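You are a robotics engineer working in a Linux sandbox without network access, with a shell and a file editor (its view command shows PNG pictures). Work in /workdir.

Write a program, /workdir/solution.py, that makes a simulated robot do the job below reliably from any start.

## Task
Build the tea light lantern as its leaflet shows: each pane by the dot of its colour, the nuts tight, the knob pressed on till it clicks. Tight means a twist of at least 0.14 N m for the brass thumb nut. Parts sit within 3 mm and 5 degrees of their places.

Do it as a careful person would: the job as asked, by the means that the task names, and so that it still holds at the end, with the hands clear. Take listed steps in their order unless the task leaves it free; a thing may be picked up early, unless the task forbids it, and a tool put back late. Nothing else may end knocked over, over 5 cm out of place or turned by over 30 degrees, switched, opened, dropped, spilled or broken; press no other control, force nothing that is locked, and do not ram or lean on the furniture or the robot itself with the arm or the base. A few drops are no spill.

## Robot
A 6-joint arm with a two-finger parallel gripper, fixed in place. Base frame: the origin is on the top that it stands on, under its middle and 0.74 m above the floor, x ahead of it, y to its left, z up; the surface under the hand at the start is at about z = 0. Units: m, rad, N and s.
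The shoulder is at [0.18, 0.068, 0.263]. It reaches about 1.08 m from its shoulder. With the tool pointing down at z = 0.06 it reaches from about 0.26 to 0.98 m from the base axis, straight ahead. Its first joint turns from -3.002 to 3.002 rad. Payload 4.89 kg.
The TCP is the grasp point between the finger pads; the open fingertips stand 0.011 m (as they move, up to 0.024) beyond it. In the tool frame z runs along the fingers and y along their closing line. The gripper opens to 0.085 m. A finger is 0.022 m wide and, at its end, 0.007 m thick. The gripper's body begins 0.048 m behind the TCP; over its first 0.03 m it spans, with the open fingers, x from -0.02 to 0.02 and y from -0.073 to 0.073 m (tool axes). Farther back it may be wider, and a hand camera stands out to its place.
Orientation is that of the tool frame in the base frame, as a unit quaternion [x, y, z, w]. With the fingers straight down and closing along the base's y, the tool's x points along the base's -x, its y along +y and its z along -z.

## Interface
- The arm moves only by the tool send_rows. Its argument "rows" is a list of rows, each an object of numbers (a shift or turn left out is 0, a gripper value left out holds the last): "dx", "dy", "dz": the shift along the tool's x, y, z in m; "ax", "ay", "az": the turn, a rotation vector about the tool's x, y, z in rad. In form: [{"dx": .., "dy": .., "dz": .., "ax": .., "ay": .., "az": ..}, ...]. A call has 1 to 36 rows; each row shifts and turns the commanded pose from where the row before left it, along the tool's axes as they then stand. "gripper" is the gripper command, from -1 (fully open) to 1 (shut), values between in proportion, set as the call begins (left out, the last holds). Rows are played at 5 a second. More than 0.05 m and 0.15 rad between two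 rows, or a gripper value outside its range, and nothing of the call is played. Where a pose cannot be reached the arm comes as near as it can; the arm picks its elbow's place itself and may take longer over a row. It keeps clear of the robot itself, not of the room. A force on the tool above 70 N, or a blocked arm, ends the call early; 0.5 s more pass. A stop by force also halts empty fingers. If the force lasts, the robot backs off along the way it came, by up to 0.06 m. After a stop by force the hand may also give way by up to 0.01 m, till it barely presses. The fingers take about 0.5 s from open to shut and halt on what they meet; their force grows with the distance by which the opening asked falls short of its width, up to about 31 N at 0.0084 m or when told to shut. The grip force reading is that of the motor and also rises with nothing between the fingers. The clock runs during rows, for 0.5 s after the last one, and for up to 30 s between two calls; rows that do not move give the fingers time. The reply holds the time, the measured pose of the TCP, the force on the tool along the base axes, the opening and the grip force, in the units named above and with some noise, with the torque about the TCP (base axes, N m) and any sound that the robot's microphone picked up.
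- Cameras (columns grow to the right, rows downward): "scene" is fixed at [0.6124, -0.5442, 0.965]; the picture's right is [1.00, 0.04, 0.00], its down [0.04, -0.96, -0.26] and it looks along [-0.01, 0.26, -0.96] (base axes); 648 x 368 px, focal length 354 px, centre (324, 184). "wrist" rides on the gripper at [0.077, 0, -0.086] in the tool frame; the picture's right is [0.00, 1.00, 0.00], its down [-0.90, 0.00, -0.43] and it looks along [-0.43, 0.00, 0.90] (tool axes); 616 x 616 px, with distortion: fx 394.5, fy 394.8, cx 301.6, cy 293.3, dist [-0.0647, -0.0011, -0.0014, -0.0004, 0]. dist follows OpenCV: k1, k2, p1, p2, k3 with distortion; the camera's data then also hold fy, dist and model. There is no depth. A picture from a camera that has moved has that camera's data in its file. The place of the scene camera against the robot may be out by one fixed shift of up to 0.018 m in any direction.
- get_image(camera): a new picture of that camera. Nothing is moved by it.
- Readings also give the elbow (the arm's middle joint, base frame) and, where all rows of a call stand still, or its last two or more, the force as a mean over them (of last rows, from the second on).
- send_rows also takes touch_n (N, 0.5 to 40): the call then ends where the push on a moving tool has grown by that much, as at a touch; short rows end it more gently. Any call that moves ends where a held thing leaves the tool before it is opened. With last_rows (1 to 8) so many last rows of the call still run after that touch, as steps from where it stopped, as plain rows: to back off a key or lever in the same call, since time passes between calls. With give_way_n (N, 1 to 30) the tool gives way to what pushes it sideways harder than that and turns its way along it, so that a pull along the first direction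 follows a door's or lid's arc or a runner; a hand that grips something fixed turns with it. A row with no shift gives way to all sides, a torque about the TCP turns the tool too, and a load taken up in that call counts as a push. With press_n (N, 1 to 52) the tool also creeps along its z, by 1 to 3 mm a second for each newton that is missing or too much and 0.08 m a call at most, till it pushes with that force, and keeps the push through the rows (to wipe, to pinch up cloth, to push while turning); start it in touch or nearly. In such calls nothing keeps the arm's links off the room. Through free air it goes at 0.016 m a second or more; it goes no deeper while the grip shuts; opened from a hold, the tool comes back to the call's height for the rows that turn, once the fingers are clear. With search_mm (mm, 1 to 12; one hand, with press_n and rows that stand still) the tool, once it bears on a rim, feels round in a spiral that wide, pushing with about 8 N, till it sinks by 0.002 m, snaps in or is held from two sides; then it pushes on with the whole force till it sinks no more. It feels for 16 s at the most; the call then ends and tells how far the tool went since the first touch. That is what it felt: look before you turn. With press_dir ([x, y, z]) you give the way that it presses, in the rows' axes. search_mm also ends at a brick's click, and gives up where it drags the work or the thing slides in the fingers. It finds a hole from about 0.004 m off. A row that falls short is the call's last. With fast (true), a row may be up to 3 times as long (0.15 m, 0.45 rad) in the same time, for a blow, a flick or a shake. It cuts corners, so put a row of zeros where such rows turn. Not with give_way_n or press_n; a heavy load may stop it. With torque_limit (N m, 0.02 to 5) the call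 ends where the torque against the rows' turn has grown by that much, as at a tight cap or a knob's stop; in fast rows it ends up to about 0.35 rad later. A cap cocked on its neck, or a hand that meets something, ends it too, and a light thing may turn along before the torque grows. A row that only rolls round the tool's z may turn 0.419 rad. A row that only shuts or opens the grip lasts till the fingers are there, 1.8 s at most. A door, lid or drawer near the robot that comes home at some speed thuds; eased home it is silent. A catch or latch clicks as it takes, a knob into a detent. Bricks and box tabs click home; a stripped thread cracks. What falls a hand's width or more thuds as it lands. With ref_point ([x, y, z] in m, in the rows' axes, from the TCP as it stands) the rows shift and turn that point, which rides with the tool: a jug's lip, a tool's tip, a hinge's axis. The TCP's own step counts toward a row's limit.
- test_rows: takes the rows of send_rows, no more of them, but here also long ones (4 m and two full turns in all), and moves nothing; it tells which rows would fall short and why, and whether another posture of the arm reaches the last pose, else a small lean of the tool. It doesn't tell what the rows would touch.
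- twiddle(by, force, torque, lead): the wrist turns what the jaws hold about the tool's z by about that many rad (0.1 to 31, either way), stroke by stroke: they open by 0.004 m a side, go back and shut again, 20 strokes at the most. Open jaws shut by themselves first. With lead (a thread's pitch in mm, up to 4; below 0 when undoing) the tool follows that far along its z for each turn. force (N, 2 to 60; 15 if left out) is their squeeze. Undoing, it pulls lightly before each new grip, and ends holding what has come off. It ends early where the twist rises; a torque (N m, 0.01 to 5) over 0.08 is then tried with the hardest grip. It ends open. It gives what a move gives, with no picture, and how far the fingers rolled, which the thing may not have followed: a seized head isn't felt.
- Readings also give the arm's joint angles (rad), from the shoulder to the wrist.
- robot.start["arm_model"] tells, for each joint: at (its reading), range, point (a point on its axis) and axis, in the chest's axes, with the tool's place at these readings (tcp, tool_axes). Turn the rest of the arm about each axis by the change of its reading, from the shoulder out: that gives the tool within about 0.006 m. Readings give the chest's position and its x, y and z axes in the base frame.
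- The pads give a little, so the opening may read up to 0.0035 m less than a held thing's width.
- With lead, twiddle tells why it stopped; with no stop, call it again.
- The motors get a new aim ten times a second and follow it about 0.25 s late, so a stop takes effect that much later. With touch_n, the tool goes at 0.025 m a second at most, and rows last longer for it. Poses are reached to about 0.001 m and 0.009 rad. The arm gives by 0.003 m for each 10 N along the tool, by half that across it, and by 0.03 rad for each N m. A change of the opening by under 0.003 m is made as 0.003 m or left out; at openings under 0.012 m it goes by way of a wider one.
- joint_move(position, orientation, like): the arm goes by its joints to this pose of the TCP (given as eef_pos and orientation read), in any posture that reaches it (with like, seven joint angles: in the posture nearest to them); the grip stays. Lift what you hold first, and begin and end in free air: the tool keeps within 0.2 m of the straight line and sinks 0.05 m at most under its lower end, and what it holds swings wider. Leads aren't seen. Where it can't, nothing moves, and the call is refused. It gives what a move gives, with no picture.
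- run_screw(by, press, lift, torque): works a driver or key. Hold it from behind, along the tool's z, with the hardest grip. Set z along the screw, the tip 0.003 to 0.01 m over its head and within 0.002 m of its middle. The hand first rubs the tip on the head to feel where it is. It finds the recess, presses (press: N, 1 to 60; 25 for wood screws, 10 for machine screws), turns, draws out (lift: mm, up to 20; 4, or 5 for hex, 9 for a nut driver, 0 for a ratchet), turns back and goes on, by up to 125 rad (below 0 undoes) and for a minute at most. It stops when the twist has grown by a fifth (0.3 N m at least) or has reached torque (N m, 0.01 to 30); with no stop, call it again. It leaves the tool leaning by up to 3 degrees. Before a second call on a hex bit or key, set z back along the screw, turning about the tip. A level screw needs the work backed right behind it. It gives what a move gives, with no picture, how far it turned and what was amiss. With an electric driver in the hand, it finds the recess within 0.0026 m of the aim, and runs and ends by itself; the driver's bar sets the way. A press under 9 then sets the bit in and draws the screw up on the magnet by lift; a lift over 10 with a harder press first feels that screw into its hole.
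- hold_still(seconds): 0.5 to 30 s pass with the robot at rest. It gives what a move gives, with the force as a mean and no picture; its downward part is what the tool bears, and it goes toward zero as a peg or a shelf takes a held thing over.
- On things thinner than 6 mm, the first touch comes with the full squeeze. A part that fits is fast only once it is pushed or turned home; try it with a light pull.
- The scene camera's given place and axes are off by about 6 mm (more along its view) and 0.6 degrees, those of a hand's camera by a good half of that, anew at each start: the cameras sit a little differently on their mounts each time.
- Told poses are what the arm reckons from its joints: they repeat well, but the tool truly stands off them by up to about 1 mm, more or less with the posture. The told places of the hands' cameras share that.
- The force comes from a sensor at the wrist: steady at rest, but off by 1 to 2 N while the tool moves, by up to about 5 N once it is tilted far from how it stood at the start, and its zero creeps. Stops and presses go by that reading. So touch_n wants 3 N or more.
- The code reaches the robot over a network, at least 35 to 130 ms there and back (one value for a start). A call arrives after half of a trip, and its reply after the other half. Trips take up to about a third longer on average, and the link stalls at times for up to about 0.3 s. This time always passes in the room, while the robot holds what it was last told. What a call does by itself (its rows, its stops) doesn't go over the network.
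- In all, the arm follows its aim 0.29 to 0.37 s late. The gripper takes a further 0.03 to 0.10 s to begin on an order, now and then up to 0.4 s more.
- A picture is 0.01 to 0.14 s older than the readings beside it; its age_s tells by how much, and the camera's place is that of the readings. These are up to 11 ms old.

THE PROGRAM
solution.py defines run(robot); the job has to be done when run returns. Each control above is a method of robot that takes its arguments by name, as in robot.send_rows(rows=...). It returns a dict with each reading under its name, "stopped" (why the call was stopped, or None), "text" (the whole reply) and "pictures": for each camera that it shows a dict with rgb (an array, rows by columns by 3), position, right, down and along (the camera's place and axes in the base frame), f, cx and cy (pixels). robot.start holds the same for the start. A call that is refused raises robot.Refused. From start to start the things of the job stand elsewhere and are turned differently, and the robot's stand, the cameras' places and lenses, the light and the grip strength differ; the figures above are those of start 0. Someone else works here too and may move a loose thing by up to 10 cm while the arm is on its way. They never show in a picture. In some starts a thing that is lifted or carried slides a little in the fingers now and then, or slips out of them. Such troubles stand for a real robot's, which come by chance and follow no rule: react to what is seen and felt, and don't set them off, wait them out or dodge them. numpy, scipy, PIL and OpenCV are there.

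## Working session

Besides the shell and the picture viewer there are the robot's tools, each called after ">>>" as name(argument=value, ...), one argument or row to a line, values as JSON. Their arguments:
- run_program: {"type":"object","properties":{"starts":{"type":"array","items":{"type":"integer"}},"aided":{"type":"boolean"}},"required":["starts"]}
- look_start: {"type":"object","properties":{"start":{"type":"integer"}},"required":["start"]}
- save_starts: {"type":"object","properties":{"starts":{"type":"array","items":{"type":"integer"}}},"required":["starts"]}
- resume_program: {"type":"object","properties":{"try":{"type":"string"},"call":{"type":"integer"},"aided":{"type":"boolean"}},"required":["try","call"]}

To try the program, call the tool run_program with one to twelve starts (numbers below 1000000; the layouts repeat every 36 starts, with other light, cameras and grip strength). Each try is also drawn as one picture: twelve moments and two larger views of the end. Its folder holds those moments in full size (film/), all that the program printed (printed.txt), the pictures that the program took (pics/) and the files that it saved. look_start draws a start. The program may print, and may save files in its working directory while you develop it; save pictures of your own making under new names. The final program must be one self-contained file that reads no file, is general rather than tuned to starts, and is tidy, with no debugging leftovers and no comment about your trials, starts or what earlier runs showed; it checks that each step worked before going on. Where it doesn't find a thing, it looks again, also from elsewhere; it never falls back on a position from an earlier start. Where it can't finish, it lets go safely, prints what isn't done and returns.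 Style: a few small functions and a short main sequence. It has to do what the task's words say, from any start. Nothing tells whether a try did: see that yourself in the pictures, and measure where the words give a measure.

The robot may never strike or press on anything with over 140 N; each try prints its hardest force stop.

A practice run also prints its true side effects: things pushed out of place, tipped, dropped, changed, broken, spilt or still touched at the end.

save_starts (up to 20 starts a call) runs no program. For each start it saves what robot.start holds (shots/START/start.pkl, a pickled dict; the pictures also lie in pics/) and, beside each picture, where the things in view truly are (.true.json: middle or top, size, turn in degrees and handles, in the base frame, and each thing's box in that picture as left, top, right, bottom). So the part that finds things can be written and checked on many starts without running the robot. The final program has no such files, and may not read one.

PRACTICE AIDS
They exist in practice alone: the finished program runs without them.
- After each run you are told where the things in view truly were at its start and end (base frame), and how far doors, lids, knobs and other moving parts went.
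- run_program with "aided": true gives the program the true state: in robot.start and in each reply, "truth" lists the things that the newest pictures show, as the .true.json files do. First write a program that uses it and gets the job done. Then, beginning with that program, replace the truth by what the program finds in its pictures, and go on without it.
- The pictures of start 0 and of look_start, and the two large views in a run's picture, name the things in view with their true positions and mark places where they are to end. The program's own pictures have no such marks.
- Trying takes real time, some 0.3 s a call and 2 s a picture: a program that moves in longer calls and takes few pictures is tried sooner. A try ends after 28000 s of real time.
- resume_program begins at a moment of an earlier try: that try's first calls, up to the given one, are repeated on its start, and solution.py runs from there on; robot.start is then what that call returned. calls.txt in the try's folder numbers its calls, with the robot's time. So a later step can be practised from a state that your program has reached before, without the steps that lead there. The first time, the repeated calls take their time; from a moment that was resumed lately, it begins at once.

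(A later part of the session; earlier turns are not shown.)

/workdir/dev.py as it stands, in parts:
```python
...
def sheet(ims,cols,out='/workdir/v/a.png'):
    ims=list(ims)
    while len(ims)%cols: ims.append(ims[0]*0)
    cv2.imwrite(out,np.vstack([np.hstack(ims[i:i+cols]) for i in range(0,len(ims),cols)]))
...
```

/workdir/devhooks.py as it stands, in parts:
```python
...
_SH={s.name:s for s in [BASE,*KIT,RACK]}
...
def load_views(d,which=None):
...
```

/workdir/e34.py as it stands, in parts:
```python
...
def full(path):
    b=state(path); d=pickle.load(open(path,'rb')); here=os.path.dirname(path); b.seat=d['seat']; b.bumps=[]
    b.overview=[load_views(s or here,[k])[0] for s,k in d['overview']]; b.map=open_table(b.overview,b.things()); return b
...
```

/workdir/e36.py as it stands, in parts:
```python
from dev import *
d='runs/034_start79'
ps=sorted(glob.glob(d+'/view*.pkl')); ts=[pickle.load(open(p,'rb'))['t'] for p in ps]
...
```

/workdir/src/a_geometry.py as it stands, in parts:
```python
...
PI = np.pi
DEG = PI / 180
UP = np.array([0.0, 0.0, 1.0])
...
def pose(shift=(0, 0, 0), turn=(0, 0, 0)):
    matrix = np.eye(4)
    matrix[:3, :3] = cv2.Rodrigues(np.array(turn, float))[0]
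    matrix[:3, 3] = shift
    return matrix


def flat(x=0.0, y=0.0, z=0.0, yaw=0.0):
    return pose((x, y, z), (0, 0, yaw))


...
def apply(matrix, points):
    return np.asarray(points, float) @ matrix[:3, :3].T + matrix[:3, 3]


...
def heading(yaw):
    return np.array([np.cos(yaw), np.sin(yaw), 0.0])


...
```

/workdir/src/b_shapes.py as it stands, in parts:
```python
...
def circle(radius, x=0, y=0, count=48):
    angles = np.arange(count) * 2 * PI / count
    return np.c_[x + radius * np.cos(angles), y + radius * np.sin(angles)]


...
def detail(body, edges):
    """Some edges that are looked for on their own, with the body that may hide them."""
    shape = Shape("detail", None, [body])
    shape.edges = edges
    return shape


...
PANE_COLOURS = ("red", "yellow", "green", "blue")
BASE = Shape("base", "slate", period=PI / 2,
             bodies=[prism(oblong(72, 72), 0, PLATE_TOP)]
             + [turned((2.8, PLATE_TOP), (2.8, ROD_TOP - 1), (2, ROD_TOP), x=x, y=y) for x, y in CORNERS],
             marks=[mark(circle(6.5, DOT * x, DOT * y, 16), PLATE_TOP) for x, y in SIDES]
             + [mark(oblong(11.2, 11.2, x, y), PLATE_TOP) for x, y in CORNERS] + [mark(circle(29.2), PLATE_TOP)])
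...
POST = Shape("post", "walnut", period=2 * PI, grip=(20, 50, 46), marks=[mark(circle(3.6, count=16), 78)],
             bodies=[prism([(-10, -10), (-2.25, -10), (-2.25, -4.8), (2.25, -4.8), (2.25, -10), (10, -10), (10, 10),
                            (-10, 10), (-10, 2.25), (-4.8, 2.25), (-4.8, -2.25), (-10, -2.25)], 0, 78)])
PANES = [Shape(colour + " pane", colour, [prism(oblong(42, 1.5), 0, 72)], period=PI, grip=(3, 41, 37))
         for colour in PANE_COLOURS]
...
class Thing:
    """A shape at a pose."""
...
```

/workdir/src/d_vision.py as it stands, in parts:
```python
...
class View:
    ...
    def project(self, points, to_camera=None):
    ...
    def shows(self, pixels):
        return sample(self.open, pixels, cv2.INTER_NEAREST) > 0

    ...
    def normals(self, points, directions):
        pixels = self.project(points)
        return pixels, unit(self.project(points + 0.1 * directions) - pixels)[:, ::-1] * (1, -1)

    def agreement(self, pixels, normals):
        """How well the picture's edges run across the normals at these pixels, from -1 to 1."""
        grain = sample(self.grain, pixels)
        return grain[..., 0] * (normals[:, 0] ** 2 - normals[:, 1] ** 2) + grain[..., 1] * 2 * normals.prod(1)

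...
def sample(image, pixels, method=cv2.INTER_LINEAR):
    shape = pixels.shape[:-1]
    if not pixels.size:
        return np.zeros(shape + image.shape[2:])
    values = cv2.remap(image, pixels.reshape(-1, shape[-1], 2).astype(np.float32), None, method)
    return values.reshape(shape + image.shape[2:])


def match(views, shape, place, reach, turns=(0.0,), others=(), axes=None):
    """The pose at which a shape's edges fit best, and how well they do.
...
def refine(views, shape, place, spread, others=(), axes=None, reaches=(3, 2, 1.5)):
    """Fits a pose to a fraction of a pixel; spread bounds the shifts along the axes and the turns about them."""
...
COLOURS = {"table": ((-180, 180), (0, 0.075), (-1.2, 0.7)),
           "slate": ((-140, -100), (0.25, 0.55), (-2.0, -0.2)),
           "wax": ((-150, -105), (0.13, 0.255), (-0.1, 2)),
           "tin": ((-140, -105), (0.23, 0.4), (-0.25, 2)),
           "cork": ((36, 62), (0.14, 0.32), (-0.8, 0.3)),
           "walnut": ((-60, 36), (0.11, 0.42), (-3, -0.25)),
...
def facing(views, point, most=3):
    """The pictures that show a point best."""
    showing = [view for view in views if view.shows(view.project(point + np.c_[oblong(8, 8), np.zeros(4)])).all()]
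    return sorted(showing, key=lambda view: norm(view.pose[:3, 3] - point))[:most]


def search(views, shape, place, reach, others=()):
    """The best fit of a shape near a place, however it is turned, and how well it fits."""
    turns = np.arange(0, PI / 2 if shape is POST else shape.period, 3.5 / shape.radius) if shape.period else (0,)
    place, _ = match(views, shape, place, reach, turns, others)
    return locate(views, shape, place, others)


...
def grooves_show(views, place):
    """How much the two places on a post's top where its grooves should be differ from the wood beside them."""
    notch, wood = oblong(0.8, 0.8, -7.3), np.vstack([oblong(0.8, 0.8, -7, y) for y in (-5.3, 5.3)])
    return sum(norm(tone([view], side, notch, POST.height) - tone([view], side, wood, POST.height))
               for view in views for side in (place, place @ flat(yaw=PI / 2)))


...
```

View /workdir/v/a.png

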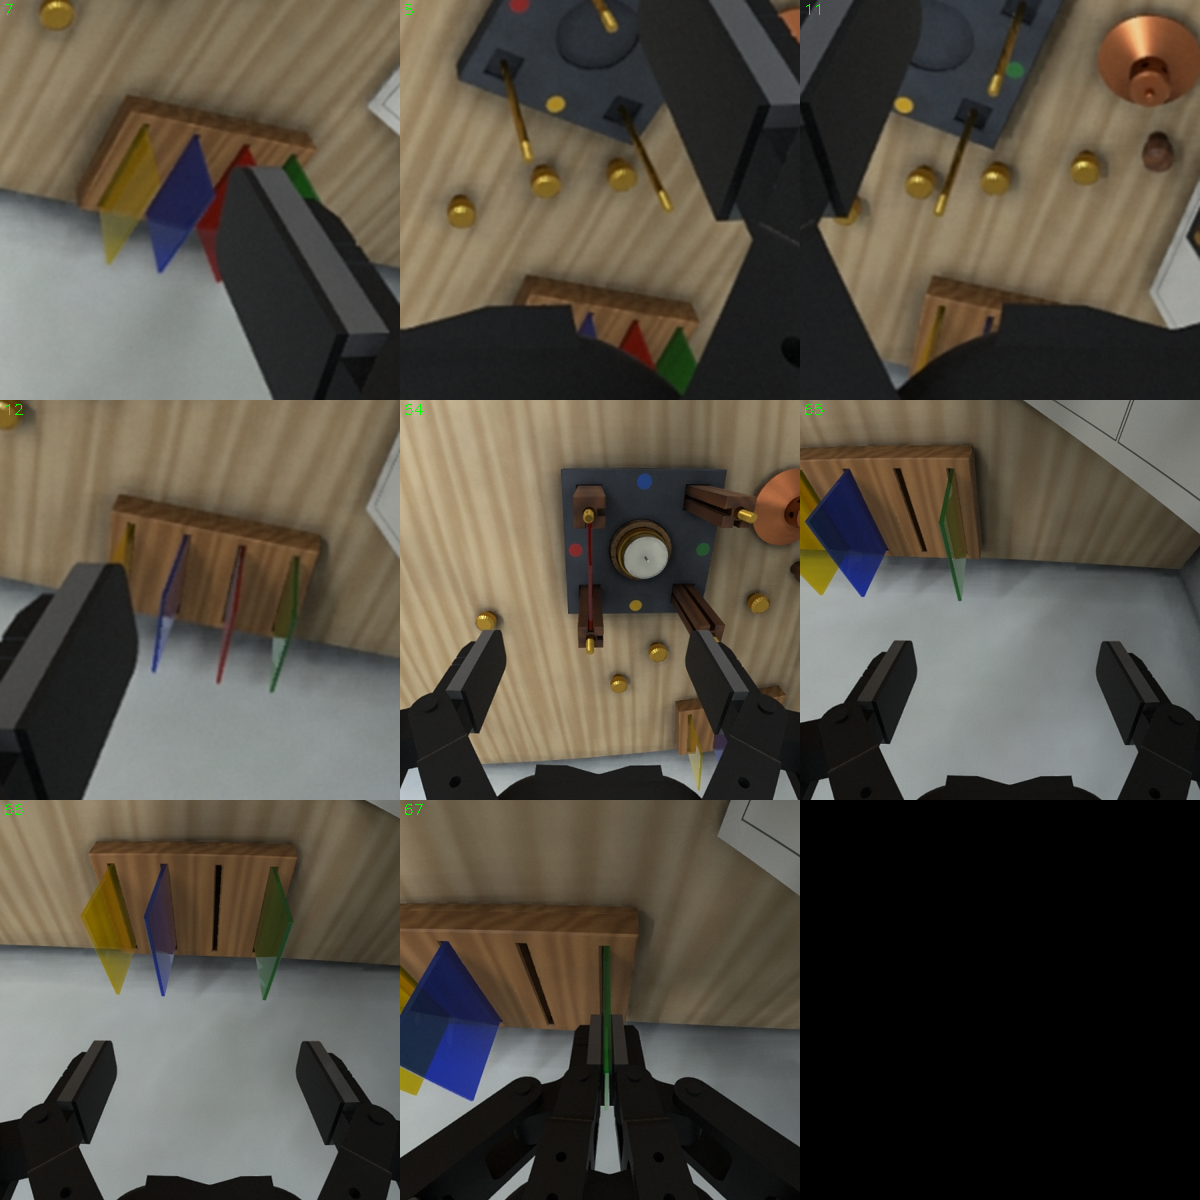

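```bash
cd /workdir && cat > e37.py <<'E'
from dev import *
import re
from multiprocessing import Pool
def one(d):
    out=[]
    ps=sorted(glob.glob(d+'/view*.pkl'))
    if not ps: return out
    try: ms=[pickle.load(open(p,'rb')) for p in ps]
    except Exception: return out
    if ms[0]['t']>30: return out
    firsts={}
    for i in range(3,len(ms)):
        m=ms[i]
        if m['gap']<5 and m['held'] is None and ms[i-1]['gap']>80 and ms[i-2]['gap']>80 and ms[i-1]['t']-ms[i-2]['t']<3:
            c=[(norm(p[:3,3]-m['tool'][:3,3]),n,p) for n,p in m['things'] if isinstance(n,str) and n.endswith(' pane')]
            if c:
                e,n,p=min(c,key=lambda x:x[0])
                if e<90 and abs(p[2,3]-6)<3 and n not in firsts: firsts[n]=(i,p)
    if not firsts: return out
    ks=set(range(7,13))
    for i,p in firsts.values(): ks|={i-1,i,i+1}
    try: vs={v.number:v for v in load_views(d,ks)}
    except Exception as e: return out
    for n,(i,p) in firsts.items():
        S=_SH[n]; P=apply(p,S.inside)
        def tones(views,P):
            r=[]
            for v in views:
                px=v.project(P); r.append(sample(v.tones,px)[v.shows(px)])
            return np.vstack(r) if r else np.zeros((0,3))
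        far=facing([vs[k] for k in range(7,13) if k in vs],apply(p,UP*36))
        edge=apply(p,[(x,0,72) for x in range(-38,39,4)])
        out.append(dict(d=d,n=n,near=tones([vs[i-1],vs[i]],P),far=tones(far,P),edge=tones([vs[i+1]],edge),pose=p,i=i))
    return out
if __name__=='__main__':
    ds=sorted(glob.glob('runs/0[123][0-9]_start*'))
    with Pool(6) as p: R=sum(p.map(one,ds),[])
    pickle.dump(R,open('panes.pkl','wb')); print(len(R))
E
nproc; time python e37.py
```

```text
2multiprocessing.pool.RemoteTraceback: 
"""
Traceback (most recent call last):
  File "/workdir/e37.py", line 25, in one
    S=_SH[n]; P=apply(p,S.inside)
      ^^^
NameError: name '_SH' is not defined
"""

The above exception was the direct cause of the following exception:

Traceback (most recent call last):
  File "/workdir/e37.py", line 37, in <module>
    with Pool(6) as p: R=sum(p.map(one,ds),[])
                             ~~~~~^^^^^^^^
NameError: name '_SH' is not defined

real	0m8.940s
user	0m13.718s
sys	0m1.869s
```

```bash
cd /workdir && sed -i 's/S=_SH\[n\]/S=[s for s in PANES if s.name==n][0]/; s/Pool(6)/Pool(2)/' e37.py && time python e37.py && cat > e38.py <<'E'
from dev import *
R=pickle.load(open('panes.pkl','rb'))
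col={'red':(0,0,255),'yellow':(0,200,255),'green':(0,160,0),'blue':(255,0,0)}
ims=[]
for key in ('near','far','edge'):
  for ax in (0,1):
    im=np.full((450,450,3),255,np.uint8)
    f=(lambda t:(int(225+t[1]*130),int(225-t[2]*130))) if ax==0 else (lambda t:(int(225+(t[1]-.3*t[2])*130),int(100-t[0]*130)))
    cv2.line(im,f((0,-2,0)),f((0,2,0)),(200,200,200)); cv2.line(im,f((-3,0,0)) if ax else f((0,0,-2)),f((1,0,0)) if ax else f((0,0,2)),(200,200,200))
    for r in R:
        if len(r[key])>3: cv2.circle(im,f(np.median(r[key],0)),2,col[r['n'].split()[0]],-1)
    cv2.putText(im,key,(3,14),0,.5,(0,0,0),1); ims.append(im)
sheet(ims[0::2]+ims[1::2],3)
E
python e38.py
```

```text
218
real	0m38.147s
user	0m53.327s
sys	0m3.644s
```

View /workdir/v/a.png

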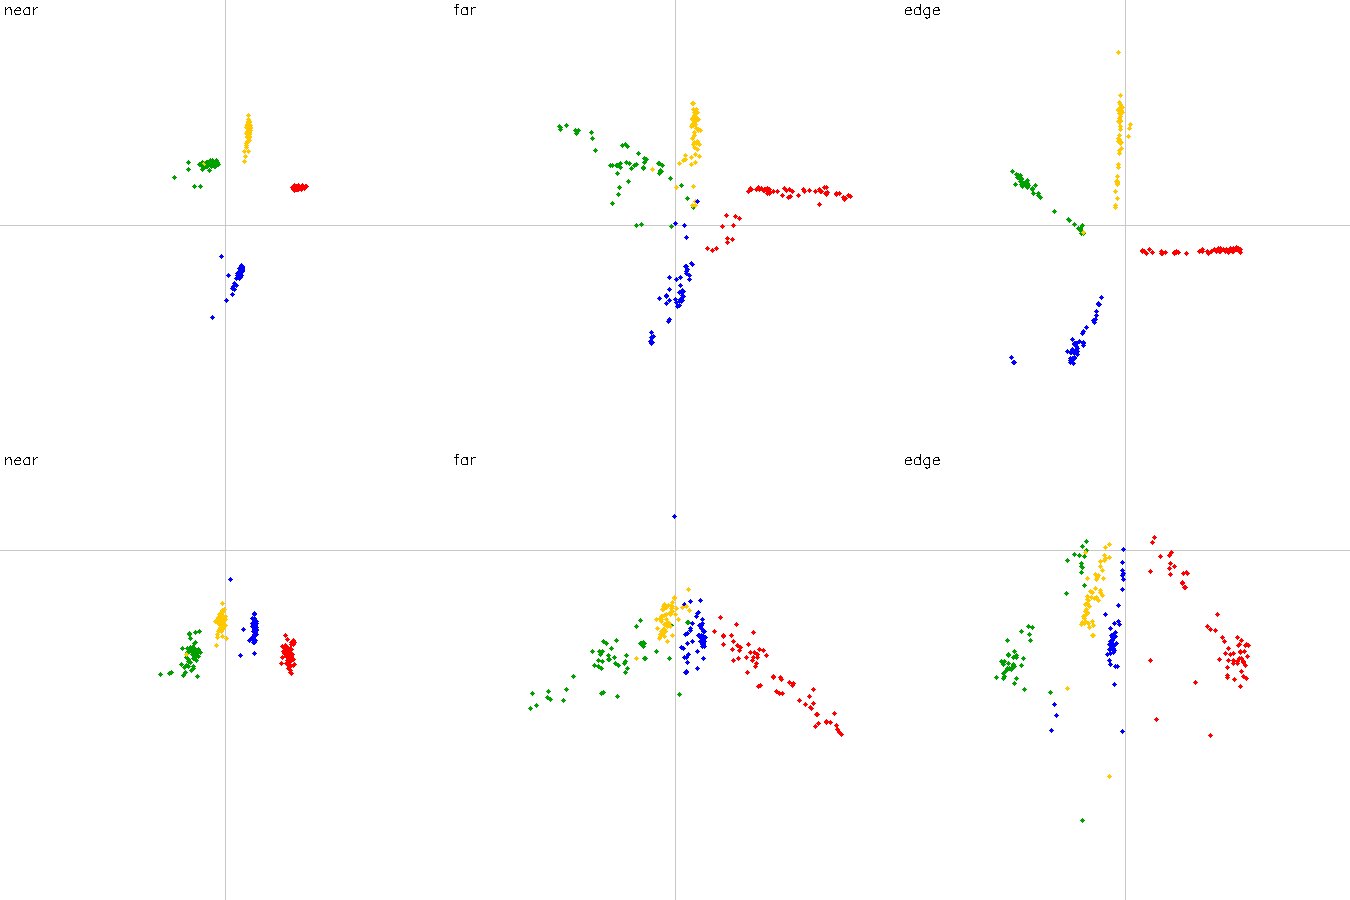

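```bash
cd /workdir && cat > e38.py <<'E'
from dev import *
R=pickle.load(open('panes.pkl','rb'))
for r in R:
    if r['d'].endswith('034_start79') and r['n']=='yellow pane': r['n']='green pane'
    elif r['d'].endswith('034_start79') and r['n']=='green pane': r['n']='x'
col={'red':(0,0,255),'yellow':(0,200,255),'green':(0,160,0),'blue':(255,0,0)}
ims=[]
for key in ('near','far','edge'):
  for ax in (0,1):
    im=np.full((450,450,3),255,np.uint8)
    for h in (60,80,100,120,140): cv2.line(im,(int((h-40)*3.5),0),(int((h-40)*3.5),450),(200,200,200))
    for l in (0,.5,1): cv2.line(im,(0,int(100+l*250)),(450,int(100+l*250)),(200,200,200))
    for r in R:
        if r['n'][0] in 'yg':
            for t in r[key][::3]:
                h=np.degrees(np.arctan2(t[2],t[1]))%360
                cv2.circle(im,(int((h-40)*3.5),int(100+(-t[0] if ax else np.hypot(t[1],t[2]))*250)),1,col[r['n'].split()[0]],-1)
    cv2.putText(im,key+(' dark' if ax else ' sat'),(3,14),0,.5,(0,0,0),1); ims.append(im)
sheet(ims[0::2]+ims[1::2],3)
E
python e38.py
```

```text
(no output)
```

View /workdir/v/a.png

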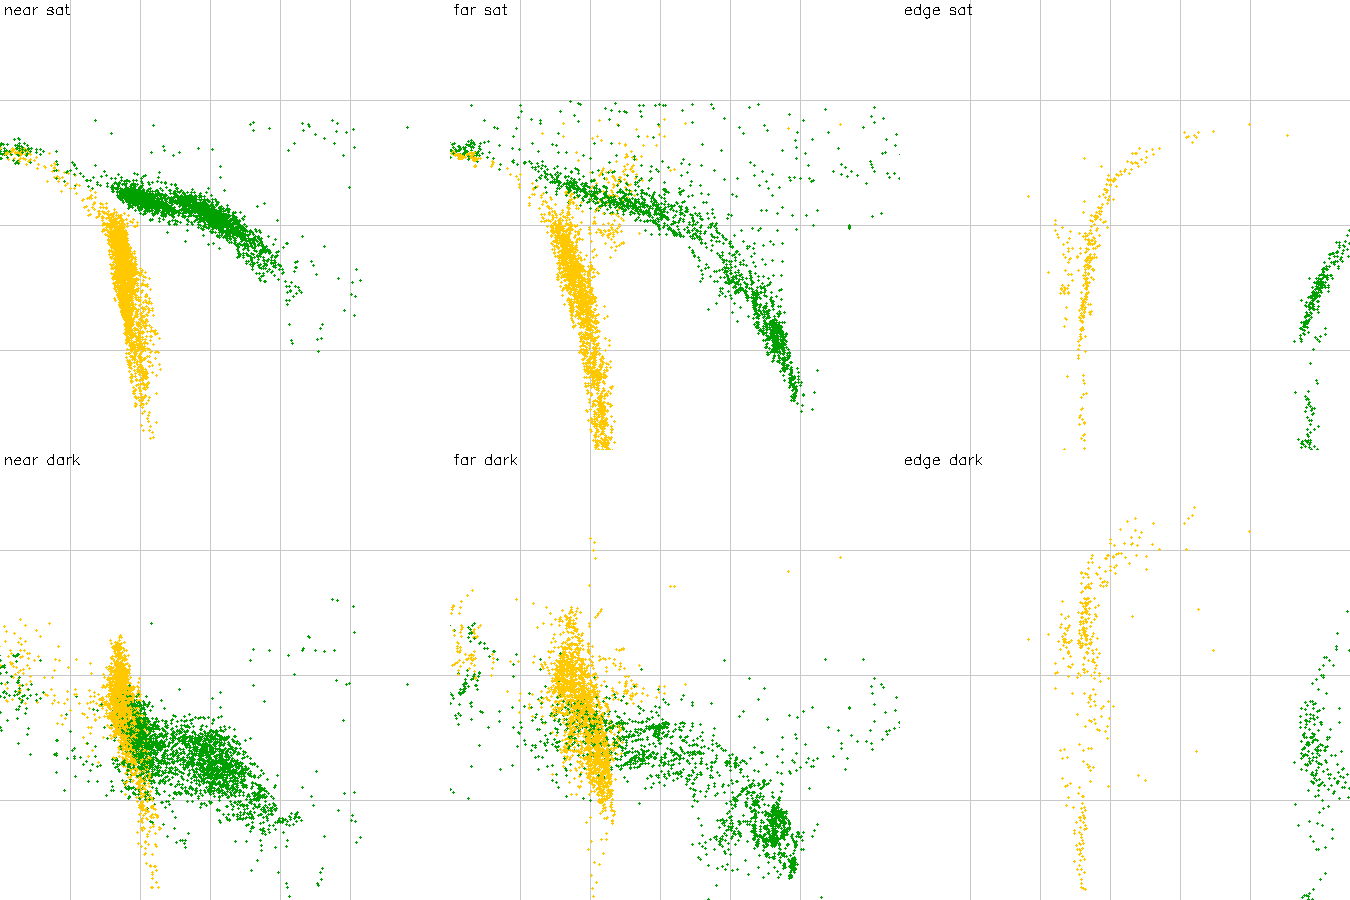

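```bash
cd /workdir && cat > e38.py <<'E'
from dev import *
R=pickle.load(open('panes.pkl','rb'))
for r in R:
    if r['d'].endswith('034_start79') and r['n']=='yellow pane': r['n']='green pane'
    elif r['d'].endswith('034_start79') and r['n']=='green pane': r['n']='x'
def share(T,box):
    (a,b),(p,s),(d,l)=box; h=np.degrees(np.arctan2(T[:,2],T[:,1])); st=np.hypot(T[:,1],T[:,2])
    return (((h-a)%360<=b-a)&(p<=st)&(st<s)&(d<T[:,0])&(T[:,0]<l)).mean()
for ylo,glo in ((0.25,98),(0.45,98),(0.47,90),(0.5,90)):
  C=dict(COLOURS); C['yellow']=((68,98),(ylo,3),(-3,2)); C['green']=((glo,205),(0.22,3),(-3,0))
  print('----',ylo,glo)
  for key in ('near','far'):
    for c in PANE_COLOURS:
        own=[];oth=[]
        for r in R:
            if r['n']==c+' pane' and len(r[key])>3:
                s={k:share(r[key],C[k]) for k in PANE_COLOURS}; own.append(s.pop(c)); oth.append(max(s.values()))
        own,oth=np.array(own),np.array(oth)
        if c in('yellow','green') or ylo==.25: print(key,c,len(own),'own',np.sort(own)[:5],'other',np.sort(oth)[-4:],'margin',np.sort(own-oth)[:4])
E
python e38.py
```

```text
---- 0.25 98
near red 61 own [0.57 0.59 0.64 0.64 0.65] other [0.04 0.05 0.07 0.17] margin [0.54 0.55 0.56 0.63]
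near yellow 54 own [0.55 0.83 0.85 0.85 0.89] other [0.   0.   0.   0.01] margin [0.54 0.83 0.85 0.85]
near green 53 own [0.43 0.44 0.47 0.47 0.49] other [0.53 0.53 0.56 0.57] margin [-0.13 -0.12 -0.07 -0.07]
near blue 50 own [0.51 0.57 0.66 0.69 0.73] other [0. 0. 0. 0.] margin [0.51 0.57 0.66 0.69]
far red 61 own [0.19 0.39 0.44 0.51 0.53] other [0.12 0.13 0.13 0.13] margin [0.12 0.27 0.39 0.48]
far yellow 54 own [0.   0.27 0.29 0.48 0.61] other [0.07 0.07 0.07 0.07] margin [0.   0.23 0.29 0.48]
far green 53 own [0.   0.   0.   0.07 0.28] other [0.37 0.39 0.53 0.63] margin [-0.56 -0.19  0.    0.  ]
far blue 50 own [0.   0.   0.38 0.44 0.49] other [0. 0. 0. 0.] margin [0.   0.   0.38 0.44]
---- 0.45 98
near yellow 54 own [0.53 0.76 0.77 0.77 0.79] other [0.   0.   0.   0.01] margin [0.52 0.76 0.77 0.77]
near green 53 own [0.43 0.44 0.47 0.47 0.49] other [0.24 0.26 0.27 0.31] margin [0.16 0.17 0.19 0.27]
far yellow 54 own [0.   0.14 0.23 0.23 0.31] other [0.07 0.07 0.07 0.07] margin [0.   0.14 0.19 0.19]
far green 53 own [0.   0.   0.   0.07 0.28] other [0.1  0.12 0.17 0.27] margin [0.   0.   0.   0.01]
---- 0.47 90
near yellow 54 own [0.52 0.7  0.72 0.74 0.74] other [0.   0.   0.   0.01] margin [0.51 0.7  0.72 0.74]
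near green 53 own [0.52 0.54 0.56 0.59 0.66] other [0.19 0.23 0.24 0.27] margin [0.51 0.51 0.53 0.54]
far yellow 54 own [0.   0.12 0.17 0.23 0.3 ] other [0.11 0.12 0.13 0.18] margin [0.   0.05 0.12 0.19]
far green 53 own [0.   0.   0.   0.15 0.31] other [0.1  0.12 0.17 0.27] margin [0.   0.   0.   0.04]
---- 0.5 90
near yellow 54 own [0.51 0.55 0.68 0.71 0.71] other [0.   0.   0.   0.01] margin [0.5  0.55 0.68 0.71]
near green 53 own [0.52 0.54 0.56 0.59 0.66] other [0.11 0.14 0.16 0.17] margin [0.52 0.54 0.56 0.58]
far yellow 54 own [0.   0.1  0.12 0.23 0.3 ] other [0.11 0.12 0.13 0.18] margin [0.   0.   0.1  0.19]
far green 53 own [0.   0.   0.   0.15 0.31] other [0.1  0.12 0.17 0.27] margin [0.   0.   0.   0.04]
```

```bash
cd /workdir && cat > e39.py <<'E'
from dev import *
from multiprocessing import Pool
def one(d):
    out=[]
    ps=sorted(glob.glob(d+'/view*.pkl')); ms=[pickle.load(open(p,'rb')) for p in ps]
    ks=[i+1 for i,m in enumerate(ms) if 8<=len(m['parts'])<=11 and m['held'] and norm((m['tool']-m['lantern'])[:2,3])<90]
    for v in load_views(d,ks):
        for t in v.lantern.shape.parts:
            if t.shape in PANES:
                p=v.lantern.pose@t.pose; eye=(inv(p)@v.pose)[:3,3]
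                px=v.project(apply(p,t.shape.inside)); ok=v.shows(px)
                if abs(eye[1])>40 and ok.sum()>20: out.append((t.shape.colour,sample(v.tones,px)[ok]))
    return out
if __name__=='__main__':
    with Pool(2) as p: R=sum(p.map(one,[d for d in sorted(glob.glob('runs/034_start*')) if '79' not in d]),[])
    col={'red':(0,0,255),'yellow':(0,200,255),'green':(0,160,0),'blue':(255,0,0)}
    im=np.full((700,700,3),255,np.uint8); f=lambda t:(int(350+t[1]*250),int(350-t[2]*250))
    for h in (-116,-55,-35,36,68,90,98,205): cv2.line(im,f((0,0,0)),f((0,*heading(h*DEG)[:2]*2)),(200,200,200))
    for r in (.25,.47): cv2.circle(im,(350,350),int(r*250),(200,200,200))
    for c,T in R:
        for t in T[::3]: cv2.circle(im,f(t),1,col[c],-1)
    sheet([im],1)
E
python e39.py
```

```text
(no output)
```

View /workdir/v/a.png

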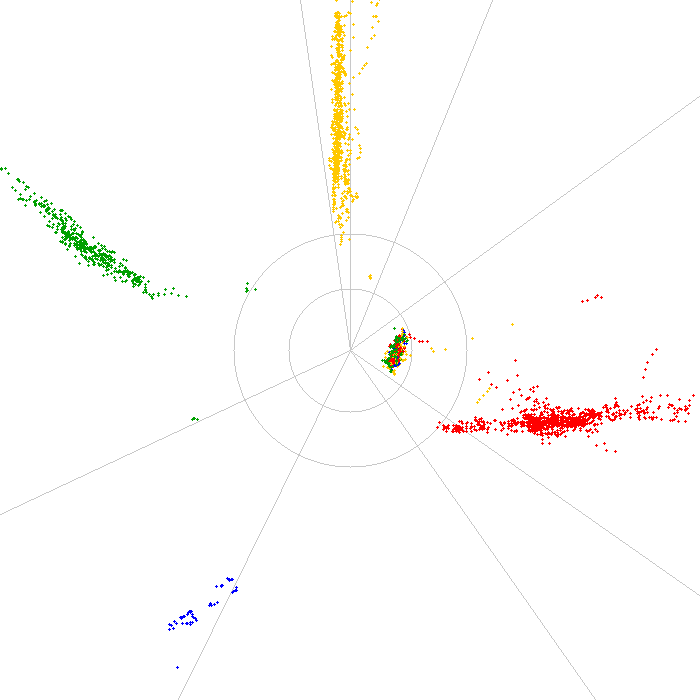

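```bash
cd /workdir && grep -l "pane 90" runs/*/log.txt | tr '\n' ' '; grep -h "accept.*pane 90" runs/*/log.txt | cut -c1-80 | head -20; cat > e40.py <<'E'
from dev import *
import re
for f in sorted(glob.glob('runs/*/log.txt')):
    L=[l for l in open(f) if re.search('accept \w+ pane 90',l)]
    if not L: continue
    d=f[:-8]; ps=sorted(glob.glob(d+'/view*.pkl')); ms=[pickle.load(open(p,'rb')) for p in ps]
    for i,m in enumerate(ms):
        c=[(n,p) for n,p in m['things'] if not isinstance(n,str) and 'pane' in n[0] and n[1]==90]
        if c and not m['held']:
            v=load_views(d,[i+1])[0]; t=[t for t in v.things if t.shape.tilt==90 and 'pane' in t.shape.name][0]
            px=v.project(apply(t.pose,t.shape.inside)); T=sample(v.tones,px)[v.shows(px)]
            if len(T)>5: print(d,t.shape.name,np.percentile(np.degrees(np.arctan2(T[:,2],T[:,1])),(10,50,90)),np.percentile(np.hypot(T[:,1],T[:,2]),(10,50,90)),np.median(T[:,0])); break
E
python e40.py
```

```text
runs/027_start33/log.txt runs/028_start10/log.txt runs/028_start12/log.txt runs/028_start16/log.txt runs/028_start21/log.txt runs/028_start6/log.txt runs/029_start20/log.txt runs/029_start26/log.txt runs/029_start6/log.txt runs/033_start9/log.txt runs/034_start78/log.txt runs/034_start81/log.txt  627 accept yellow pane 90 [432.1 -266.6 0.00] 54.73 0.99
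 431 accept red pane 90 [374.8 -382.3 0.00] 145.07 1.02
 542 accept yellow pane 90 [344.7 -395.2 0.00] 145.58 0.98
 662 accept green pane 90 [328.8 -367.4 0.00] 142.37 1.02
 489 accept red pane 90 [422.3 -342.1 20.0] 155.18 0.43
 551 accept red pane 90 [419.9 -337.4 0.00] 153.87 0.42
 615 accept red pane 90 [433.2 -342.1 12.0] 166.76 0.49
 696 accept red pane 90 [431.3 -339.6 0.00] 162.78 0.44
 989 accept yellow pane 90 [420.7 -420.3 0.00] 20.47 1.01
1175 accept green pane 90 [310.6 -104.1 0.00] 136.59 0.99
 518 accept red pane 90 [305.7 -312.9 0.00] 34.43 0.98
 643 accept yellow pane 90 [318.0 -327.3 0.00] 61.04 0.98
 803 accept green pane 90 [532.0 -194.7 0.00] 60.36 0.99
 520 accept red pane 90 [478.9 -337.9 0.00] 24.75 0.99
 637 accept yellow pane 90 [250.4 -269.2 0.00] 124.82 1.01
 803 accept green pane 90 [449.6 -455.6 0.00] 52.26 1.02
 853 accept green pane 90 [506.7 -480.4 0.00] 52.38 1.03
 619 accept red pane 90 [357.3 -304.3 0.00] 46.95 0.98
 759 accept yellow pane 90 [515.2 -295.0 0.00] 52.73 0.97
 899 accept green pane 90 [577.5 -344.6 0.00] 124.74 1.00
runs/027_start33 yellow pane [87.99 88.41 88.9 ] [1.28 1.39 1.48] -0.48973894
runs/028_start10 red pane [-7.71 -5.56  2.72] [0.93 1.05 1.29] -0.7583402
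runs/028_start12 red pane [-21.6  -16.68  59.16] [0.04 0.63 1.11] -0.4904914
runs/028_start16 red pane [-35.89  -6.15  -4.13] [0.41 0.99 1.04] -0.6043321
runs/028_start21 red pane [-7.   -4.51 -2.95] [0.91 1.   1.08] -0.8278641
runs/028_start6 red pane [-7.15 -5.23 -3.68] [0.99 1.   1.05] -0.8330441
runs/029_start20 red pane [-6.27  2.9   6.26] [0.96 1.3  1.34] -1.2197741
runs/029_start26 red pane [-113.92  -11.17   -9.37] [0.26 1.08 1.12] -0.704045
runs/029_start6 red pane [-18.19 -12.89  -3.35] [0.69 0.89 1.82] -0.8985737
runs/034_start78 yellow pane [88.11 88.58 89.02] [1.13 1.24 1.38] -0.54114217/workdir/e40.py:4: SyntaxWarning: invalid escape sequence '\w'
  L=[l for l in open(f) if re.search('accept \w+ pane 90',l)]
```

```bash
cd /workdir && cat > e41.py <<'E'
from dev import *
from multiprocessing import Pool
def one(d):
    out=[]
    ps=sorted(glob.glob(d+'/view*.pkl')); ms=[pickle.load(open(p,'rb')) for p in ps]
    want={}
    for i in range(3,len(ms)-1):
        m=ms[i]
        if ms[i+1]['held']=='post' and not m['held'] and 19<m['gap']<22:   # closed on a post
            e,p=min(((norm(p[:2,3]-m['tool'][:2,3]),p) for n,p in m['things'] if n=='post'),key=lambda x:x[0])
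            want[i-1]=('above',p); want[i]=('round',p); want[i+1]=('shut',p)
        if ms[i-1]['held']=='post' and not m['held'] and len(ms[i+1]['parts'])>len(m['parts']):
            want[i+1]=('seated',m['lantern']@ms[i+1]['parts'][-1][1])
    for v in load_views(d,set(want)):
        kind,p=want[v.number]
        q=refine([v],POST,match([v],POST,p,3)[0],(3,3,0,0,0,0.1))
        out.append((kind,d[-2:],v.number,np.array([grooves_show([v],q@flat(yaw=k*PI/2)) for k in range(4)]),q))
    return out
if __name__=='__main__':
    with Pool(2) as p: R=sum(p.map(one,sorted(glob.glob('runs/034_start*'))),[])
    pickle.dump(R,open('grooves.pkl','wb'))
    for kind in ('above','round','shut','seated'):
        L=sorted([r for r in R if r[0]==kind],key=lambda r:r[3][0]-r[3][1:].max())
        print(kind,len(L),'median margin',np.median([r[3][0]-r[3][1:].max() for r in L]))
        for r in L[:7]: print('  ',r[1],r[2],r[3])
E
python e41.py
```

```text
above 49 median margin 0.77205884
   72 52 [2.06 1.03 1.28 2.31]
   79 34 [1.64 1.4  0.27 0.51]
   76 49 [1.67 1.36 0.24 0.54]
   75 50 [1.65 1.32 0.26 0.6 ]
   81 43 [1.71 1.37 0.1  0.44]
   80 46 [1.52 1.11 0.12 0.53]
   83 37 [1.7  0.58 0.17 1.29]
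round 49 median margin 0.6467457
   76 50 [1.25 1.19 0.17 0.23]
   83 32 [0.5  0.36 0.08 0.22]
   82 57 [0.92 0.75 0.19 0.36]
   77 41 [1.2  0.87 0.18 0.51]
   78 64 [1.29 0.95 0.25 0.58]
   81 38 [1.33 0.51 0.17 0.99]
   81 50 [1.2  0.8  0.23 0.63]
shut 49 median margin 0.48384726
   76 57 [0.94 0.92 0.24 0.27]
   78 65 [1.15 1.05 0.31 0.41]
   81 51 [1.34 1.24 0.28 0.38]
   82 58 [1.01 0.9  0.18 0.29]
   77 42 [1.36 1.17 0.18 0.37]
   74 36 [1.23 1.03 0.18 0.38]
   74 42 [1.48 0.43 0.21 1.26]
seated 48 median margin 0.46867645
   82 61 [1.75 1.91 1.06 0.9 ]
   76 60 [1.69 1.81 1.07 0.94]
   79 51 [2.42 1.12 1.05 2.35]
   78 94 [2.12 2.04 1.1  1.19]
   75 61 [2.36 1.1  1.   2.26]
   79 57 [2.27 1.27 1.15 2.15]
   72 57 [1.86 1.11 0.99 1.73]
```

```bash
cd /workdir && cat > e42.py <<'E'
from dev import *
R=pickle.load(open('grooves.pkl','rb'))
sel=[]
for kind,n in (('above',3),('round',4),('seated',5)):
    sel+=sorted([r for r in R if r[0]==kind],key=lambda r:r[3][0]-r[3][1:].max())[:n]
sel+=[r for r in R if r[1]=='72' and r[2] in (52,53,54,57)]
ims=[]
for kind,s,k,g,q in sel[:16]:
    v=load_views('runs/034_start'+s,[k])[0]
    c=v.project(apply(q,[(0,0,72)]))[0]; h=int(22*394/norm(v.pose[:3,3]-apply(q,UP*78)))
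    lo=np.clip(c-h,0,616-2*h).astype(int); z=300/(2*h)
    im=cv2.resize(v.rgb[lo[1]:lo[1]+2*h,lo[0]:lo[0]+2*h,::-1],(300,300),interpolation=cv2.INTER_CUBIC); im=np.uint8(np.clip(im*1.6,0,255))
    for p in v.project(apply(q,[(-7.3,0,78),(0,-7.3,78)])): cv2.circle(im,tuple(((p-lo+.5)*z).astype(int).tolist()),2,(255,255,0),-1)
    cv2.putText(im,'%s %s v%d'%(kind,s,k),(3,14),0,.5,(0,255,0),1); ims.append(im)
sheet(ims,4)
E
python e42.py
```

```text
(no output)
```

View /workdir/v/a.png

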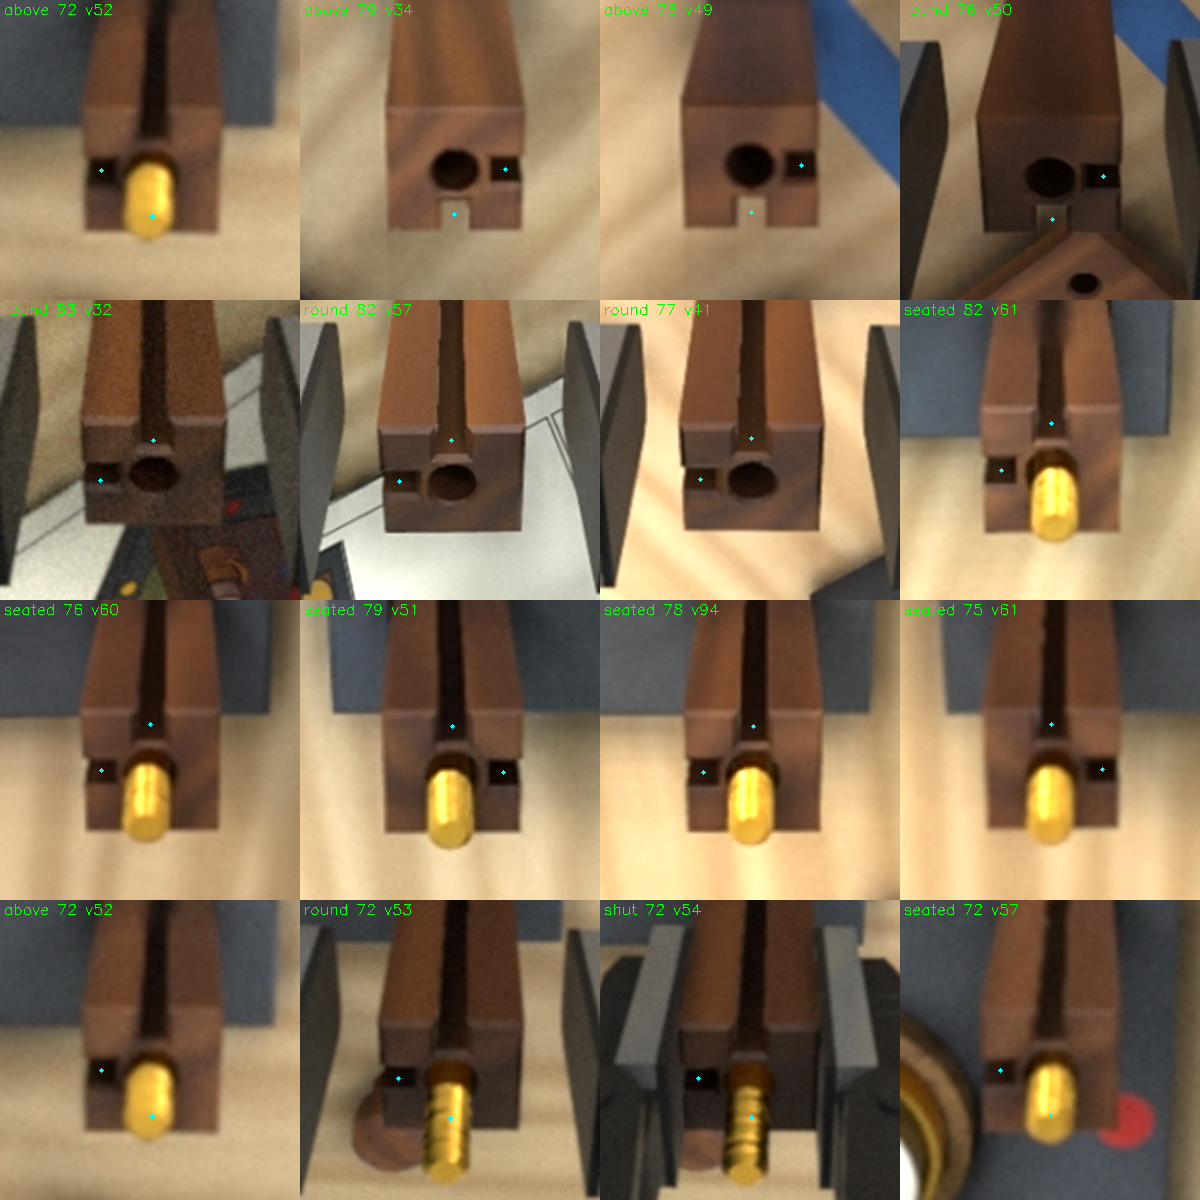

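```bash
cd /workdir && cat > e42.py <<'E'
from dev import *
from multiprocessing import Pool
R=pickle.load(open('grooves.pkl','rb'))
E=POST.bodies[0].edges
G=detail(POST.bodies[0],E[(abs(E[:,:2]).min(1)<2.3)&(E[:,:2].max(1)<2.3)&(E[:,2]>50)])
def ev(views,S,place,others):
    edges=[(view,*view.edges(S,place,others)) for view in views]
    return sum((view.agreement(*view.normals(apply(place,points),directions@place[:3,:3].T))-0.3).sum() for view,points,directions in edges)
def one(s):
    out=[]; L={r[2]:r for r in R if r[1]==s}
    for v in load_views('runs/034_start'+s,set(L)):
        kind,s,k,g,q=L[v.number]
        base=Thing(BASE,v.lantern.pose)
        out.append((kind,s,k,g,np.array([ev([v],G,q@flat(yaw=j*PI/2),[base]) for j in range(4)])))
    return out
if __name__=='__main__':
    print(len(G.edges))
    with Pool(2) as p: Q=sum(p.map(one,sorted({r[1] for r in R})),[])
    for kind in ('above','round','shut','seated'):
        L=sorted([r for r in Q if r[0]==kind],key=lambda r:r[4][0]-r[4][1:].max())
        print(kind,len(L),'median margin',np.median([r[4][0]-r[4][1:].max() for r in L]))
        for r in L[:6]: print('  ',r[1],r[2],r[3],r[4])
E
python e42.py
```

```text
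123
above 49 median margin 2.8377030756829345
   72 52 [2.06 1.03 1.28 2.31] [ 2.9  -0.31  7.02  7.44]
   75 44 [2.32 1.11 0.18 1.39] [11.4  10.81 -1.89 -1.3 ]
   80 52 [2.25 1.07 0.19 1.37] [11.12 10.44 -2.02 -2.32]
   77 46 [2.88 1.36 0.07 1.59] [12.13 11.37 -1.69  0.76]
   74 40 [2.11 1.04 0.25 1.32] [10.83  9.96 -4.26 -1.85]
   75 56 [2.32 1.02 0.1  1.4 ] [10.37  9.43 -3.1  -2.04]
round 49 median margin 2.283151367936621
   72 53 [2.18 1.32 0.72 1.57] [ 0.84 -0.48  8.05 10.63]
   75 45 [1.82 0.83 0.18 1.17] [ 7.08  7.94 -0.78  0.14]
   79 47 [1.55 0.65 0.09 0.99] [10.93 11.15 -3.22  0.24]
   77 41 [1.2  0.87 0.18 0.51] [ 8.56  0.67 -5.07  8.73]
   79 41 [1.71 0.71 0.14 1.14] [11.52 11.1  -3.02 -0.24]
   74 41 [1.5  0.6  0.11 1.01] [ 8.5   8.01 -3.02  0.57]
shut 49 median margin 2.5412962001949873
   72 54 [2.2  1.31 0.58 1.47] [ 1.54 -1.48  9.13 10.5 ]
   79 54 [1.38 0.42 0.18 1.14] [ 9.59 11.85 -2.67 -0.24]
   80 54 [1.48 0.6  0.15 1.03] [ 8.28 10.06 -4.54 -3.22]
   79 42 [1.43 0.53 0.19 1.1 ] [ 8.47  9.59 -2.37 -0.46]
   79 48 [1.39 0.44 0.1  1.05] [ 8.94  9.49 -4.55 -0.29]
   77 36 [2.29 1.07 0.15 1.37] [  3.28  -8.05 -11.6    3.02]
seated 48 median margin 1.9848882920463513
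   72 57 [1.86 1.11 0.99 1.73] [ 0.58  0.3   5.74 10.51]
   76 48 [2.98 1.47 0.89 2.4 ] [7.43 8.23 0.21 1.91]
   83 36 [2.24 2.09 1.06 1.21] [10.19  3.45 -0.21 10.74]
   72 77 [2.18 2.02 0.98 1.14] [9.41 2.86 0.4  9.67]
   76 60 [1.69 1.81 1.07 0.94] [7.93 3.   1.87 7.92]
   81 54 [2.25 1.91 0.89 1.24] [11.15  2.83  0.2  11.11]
```

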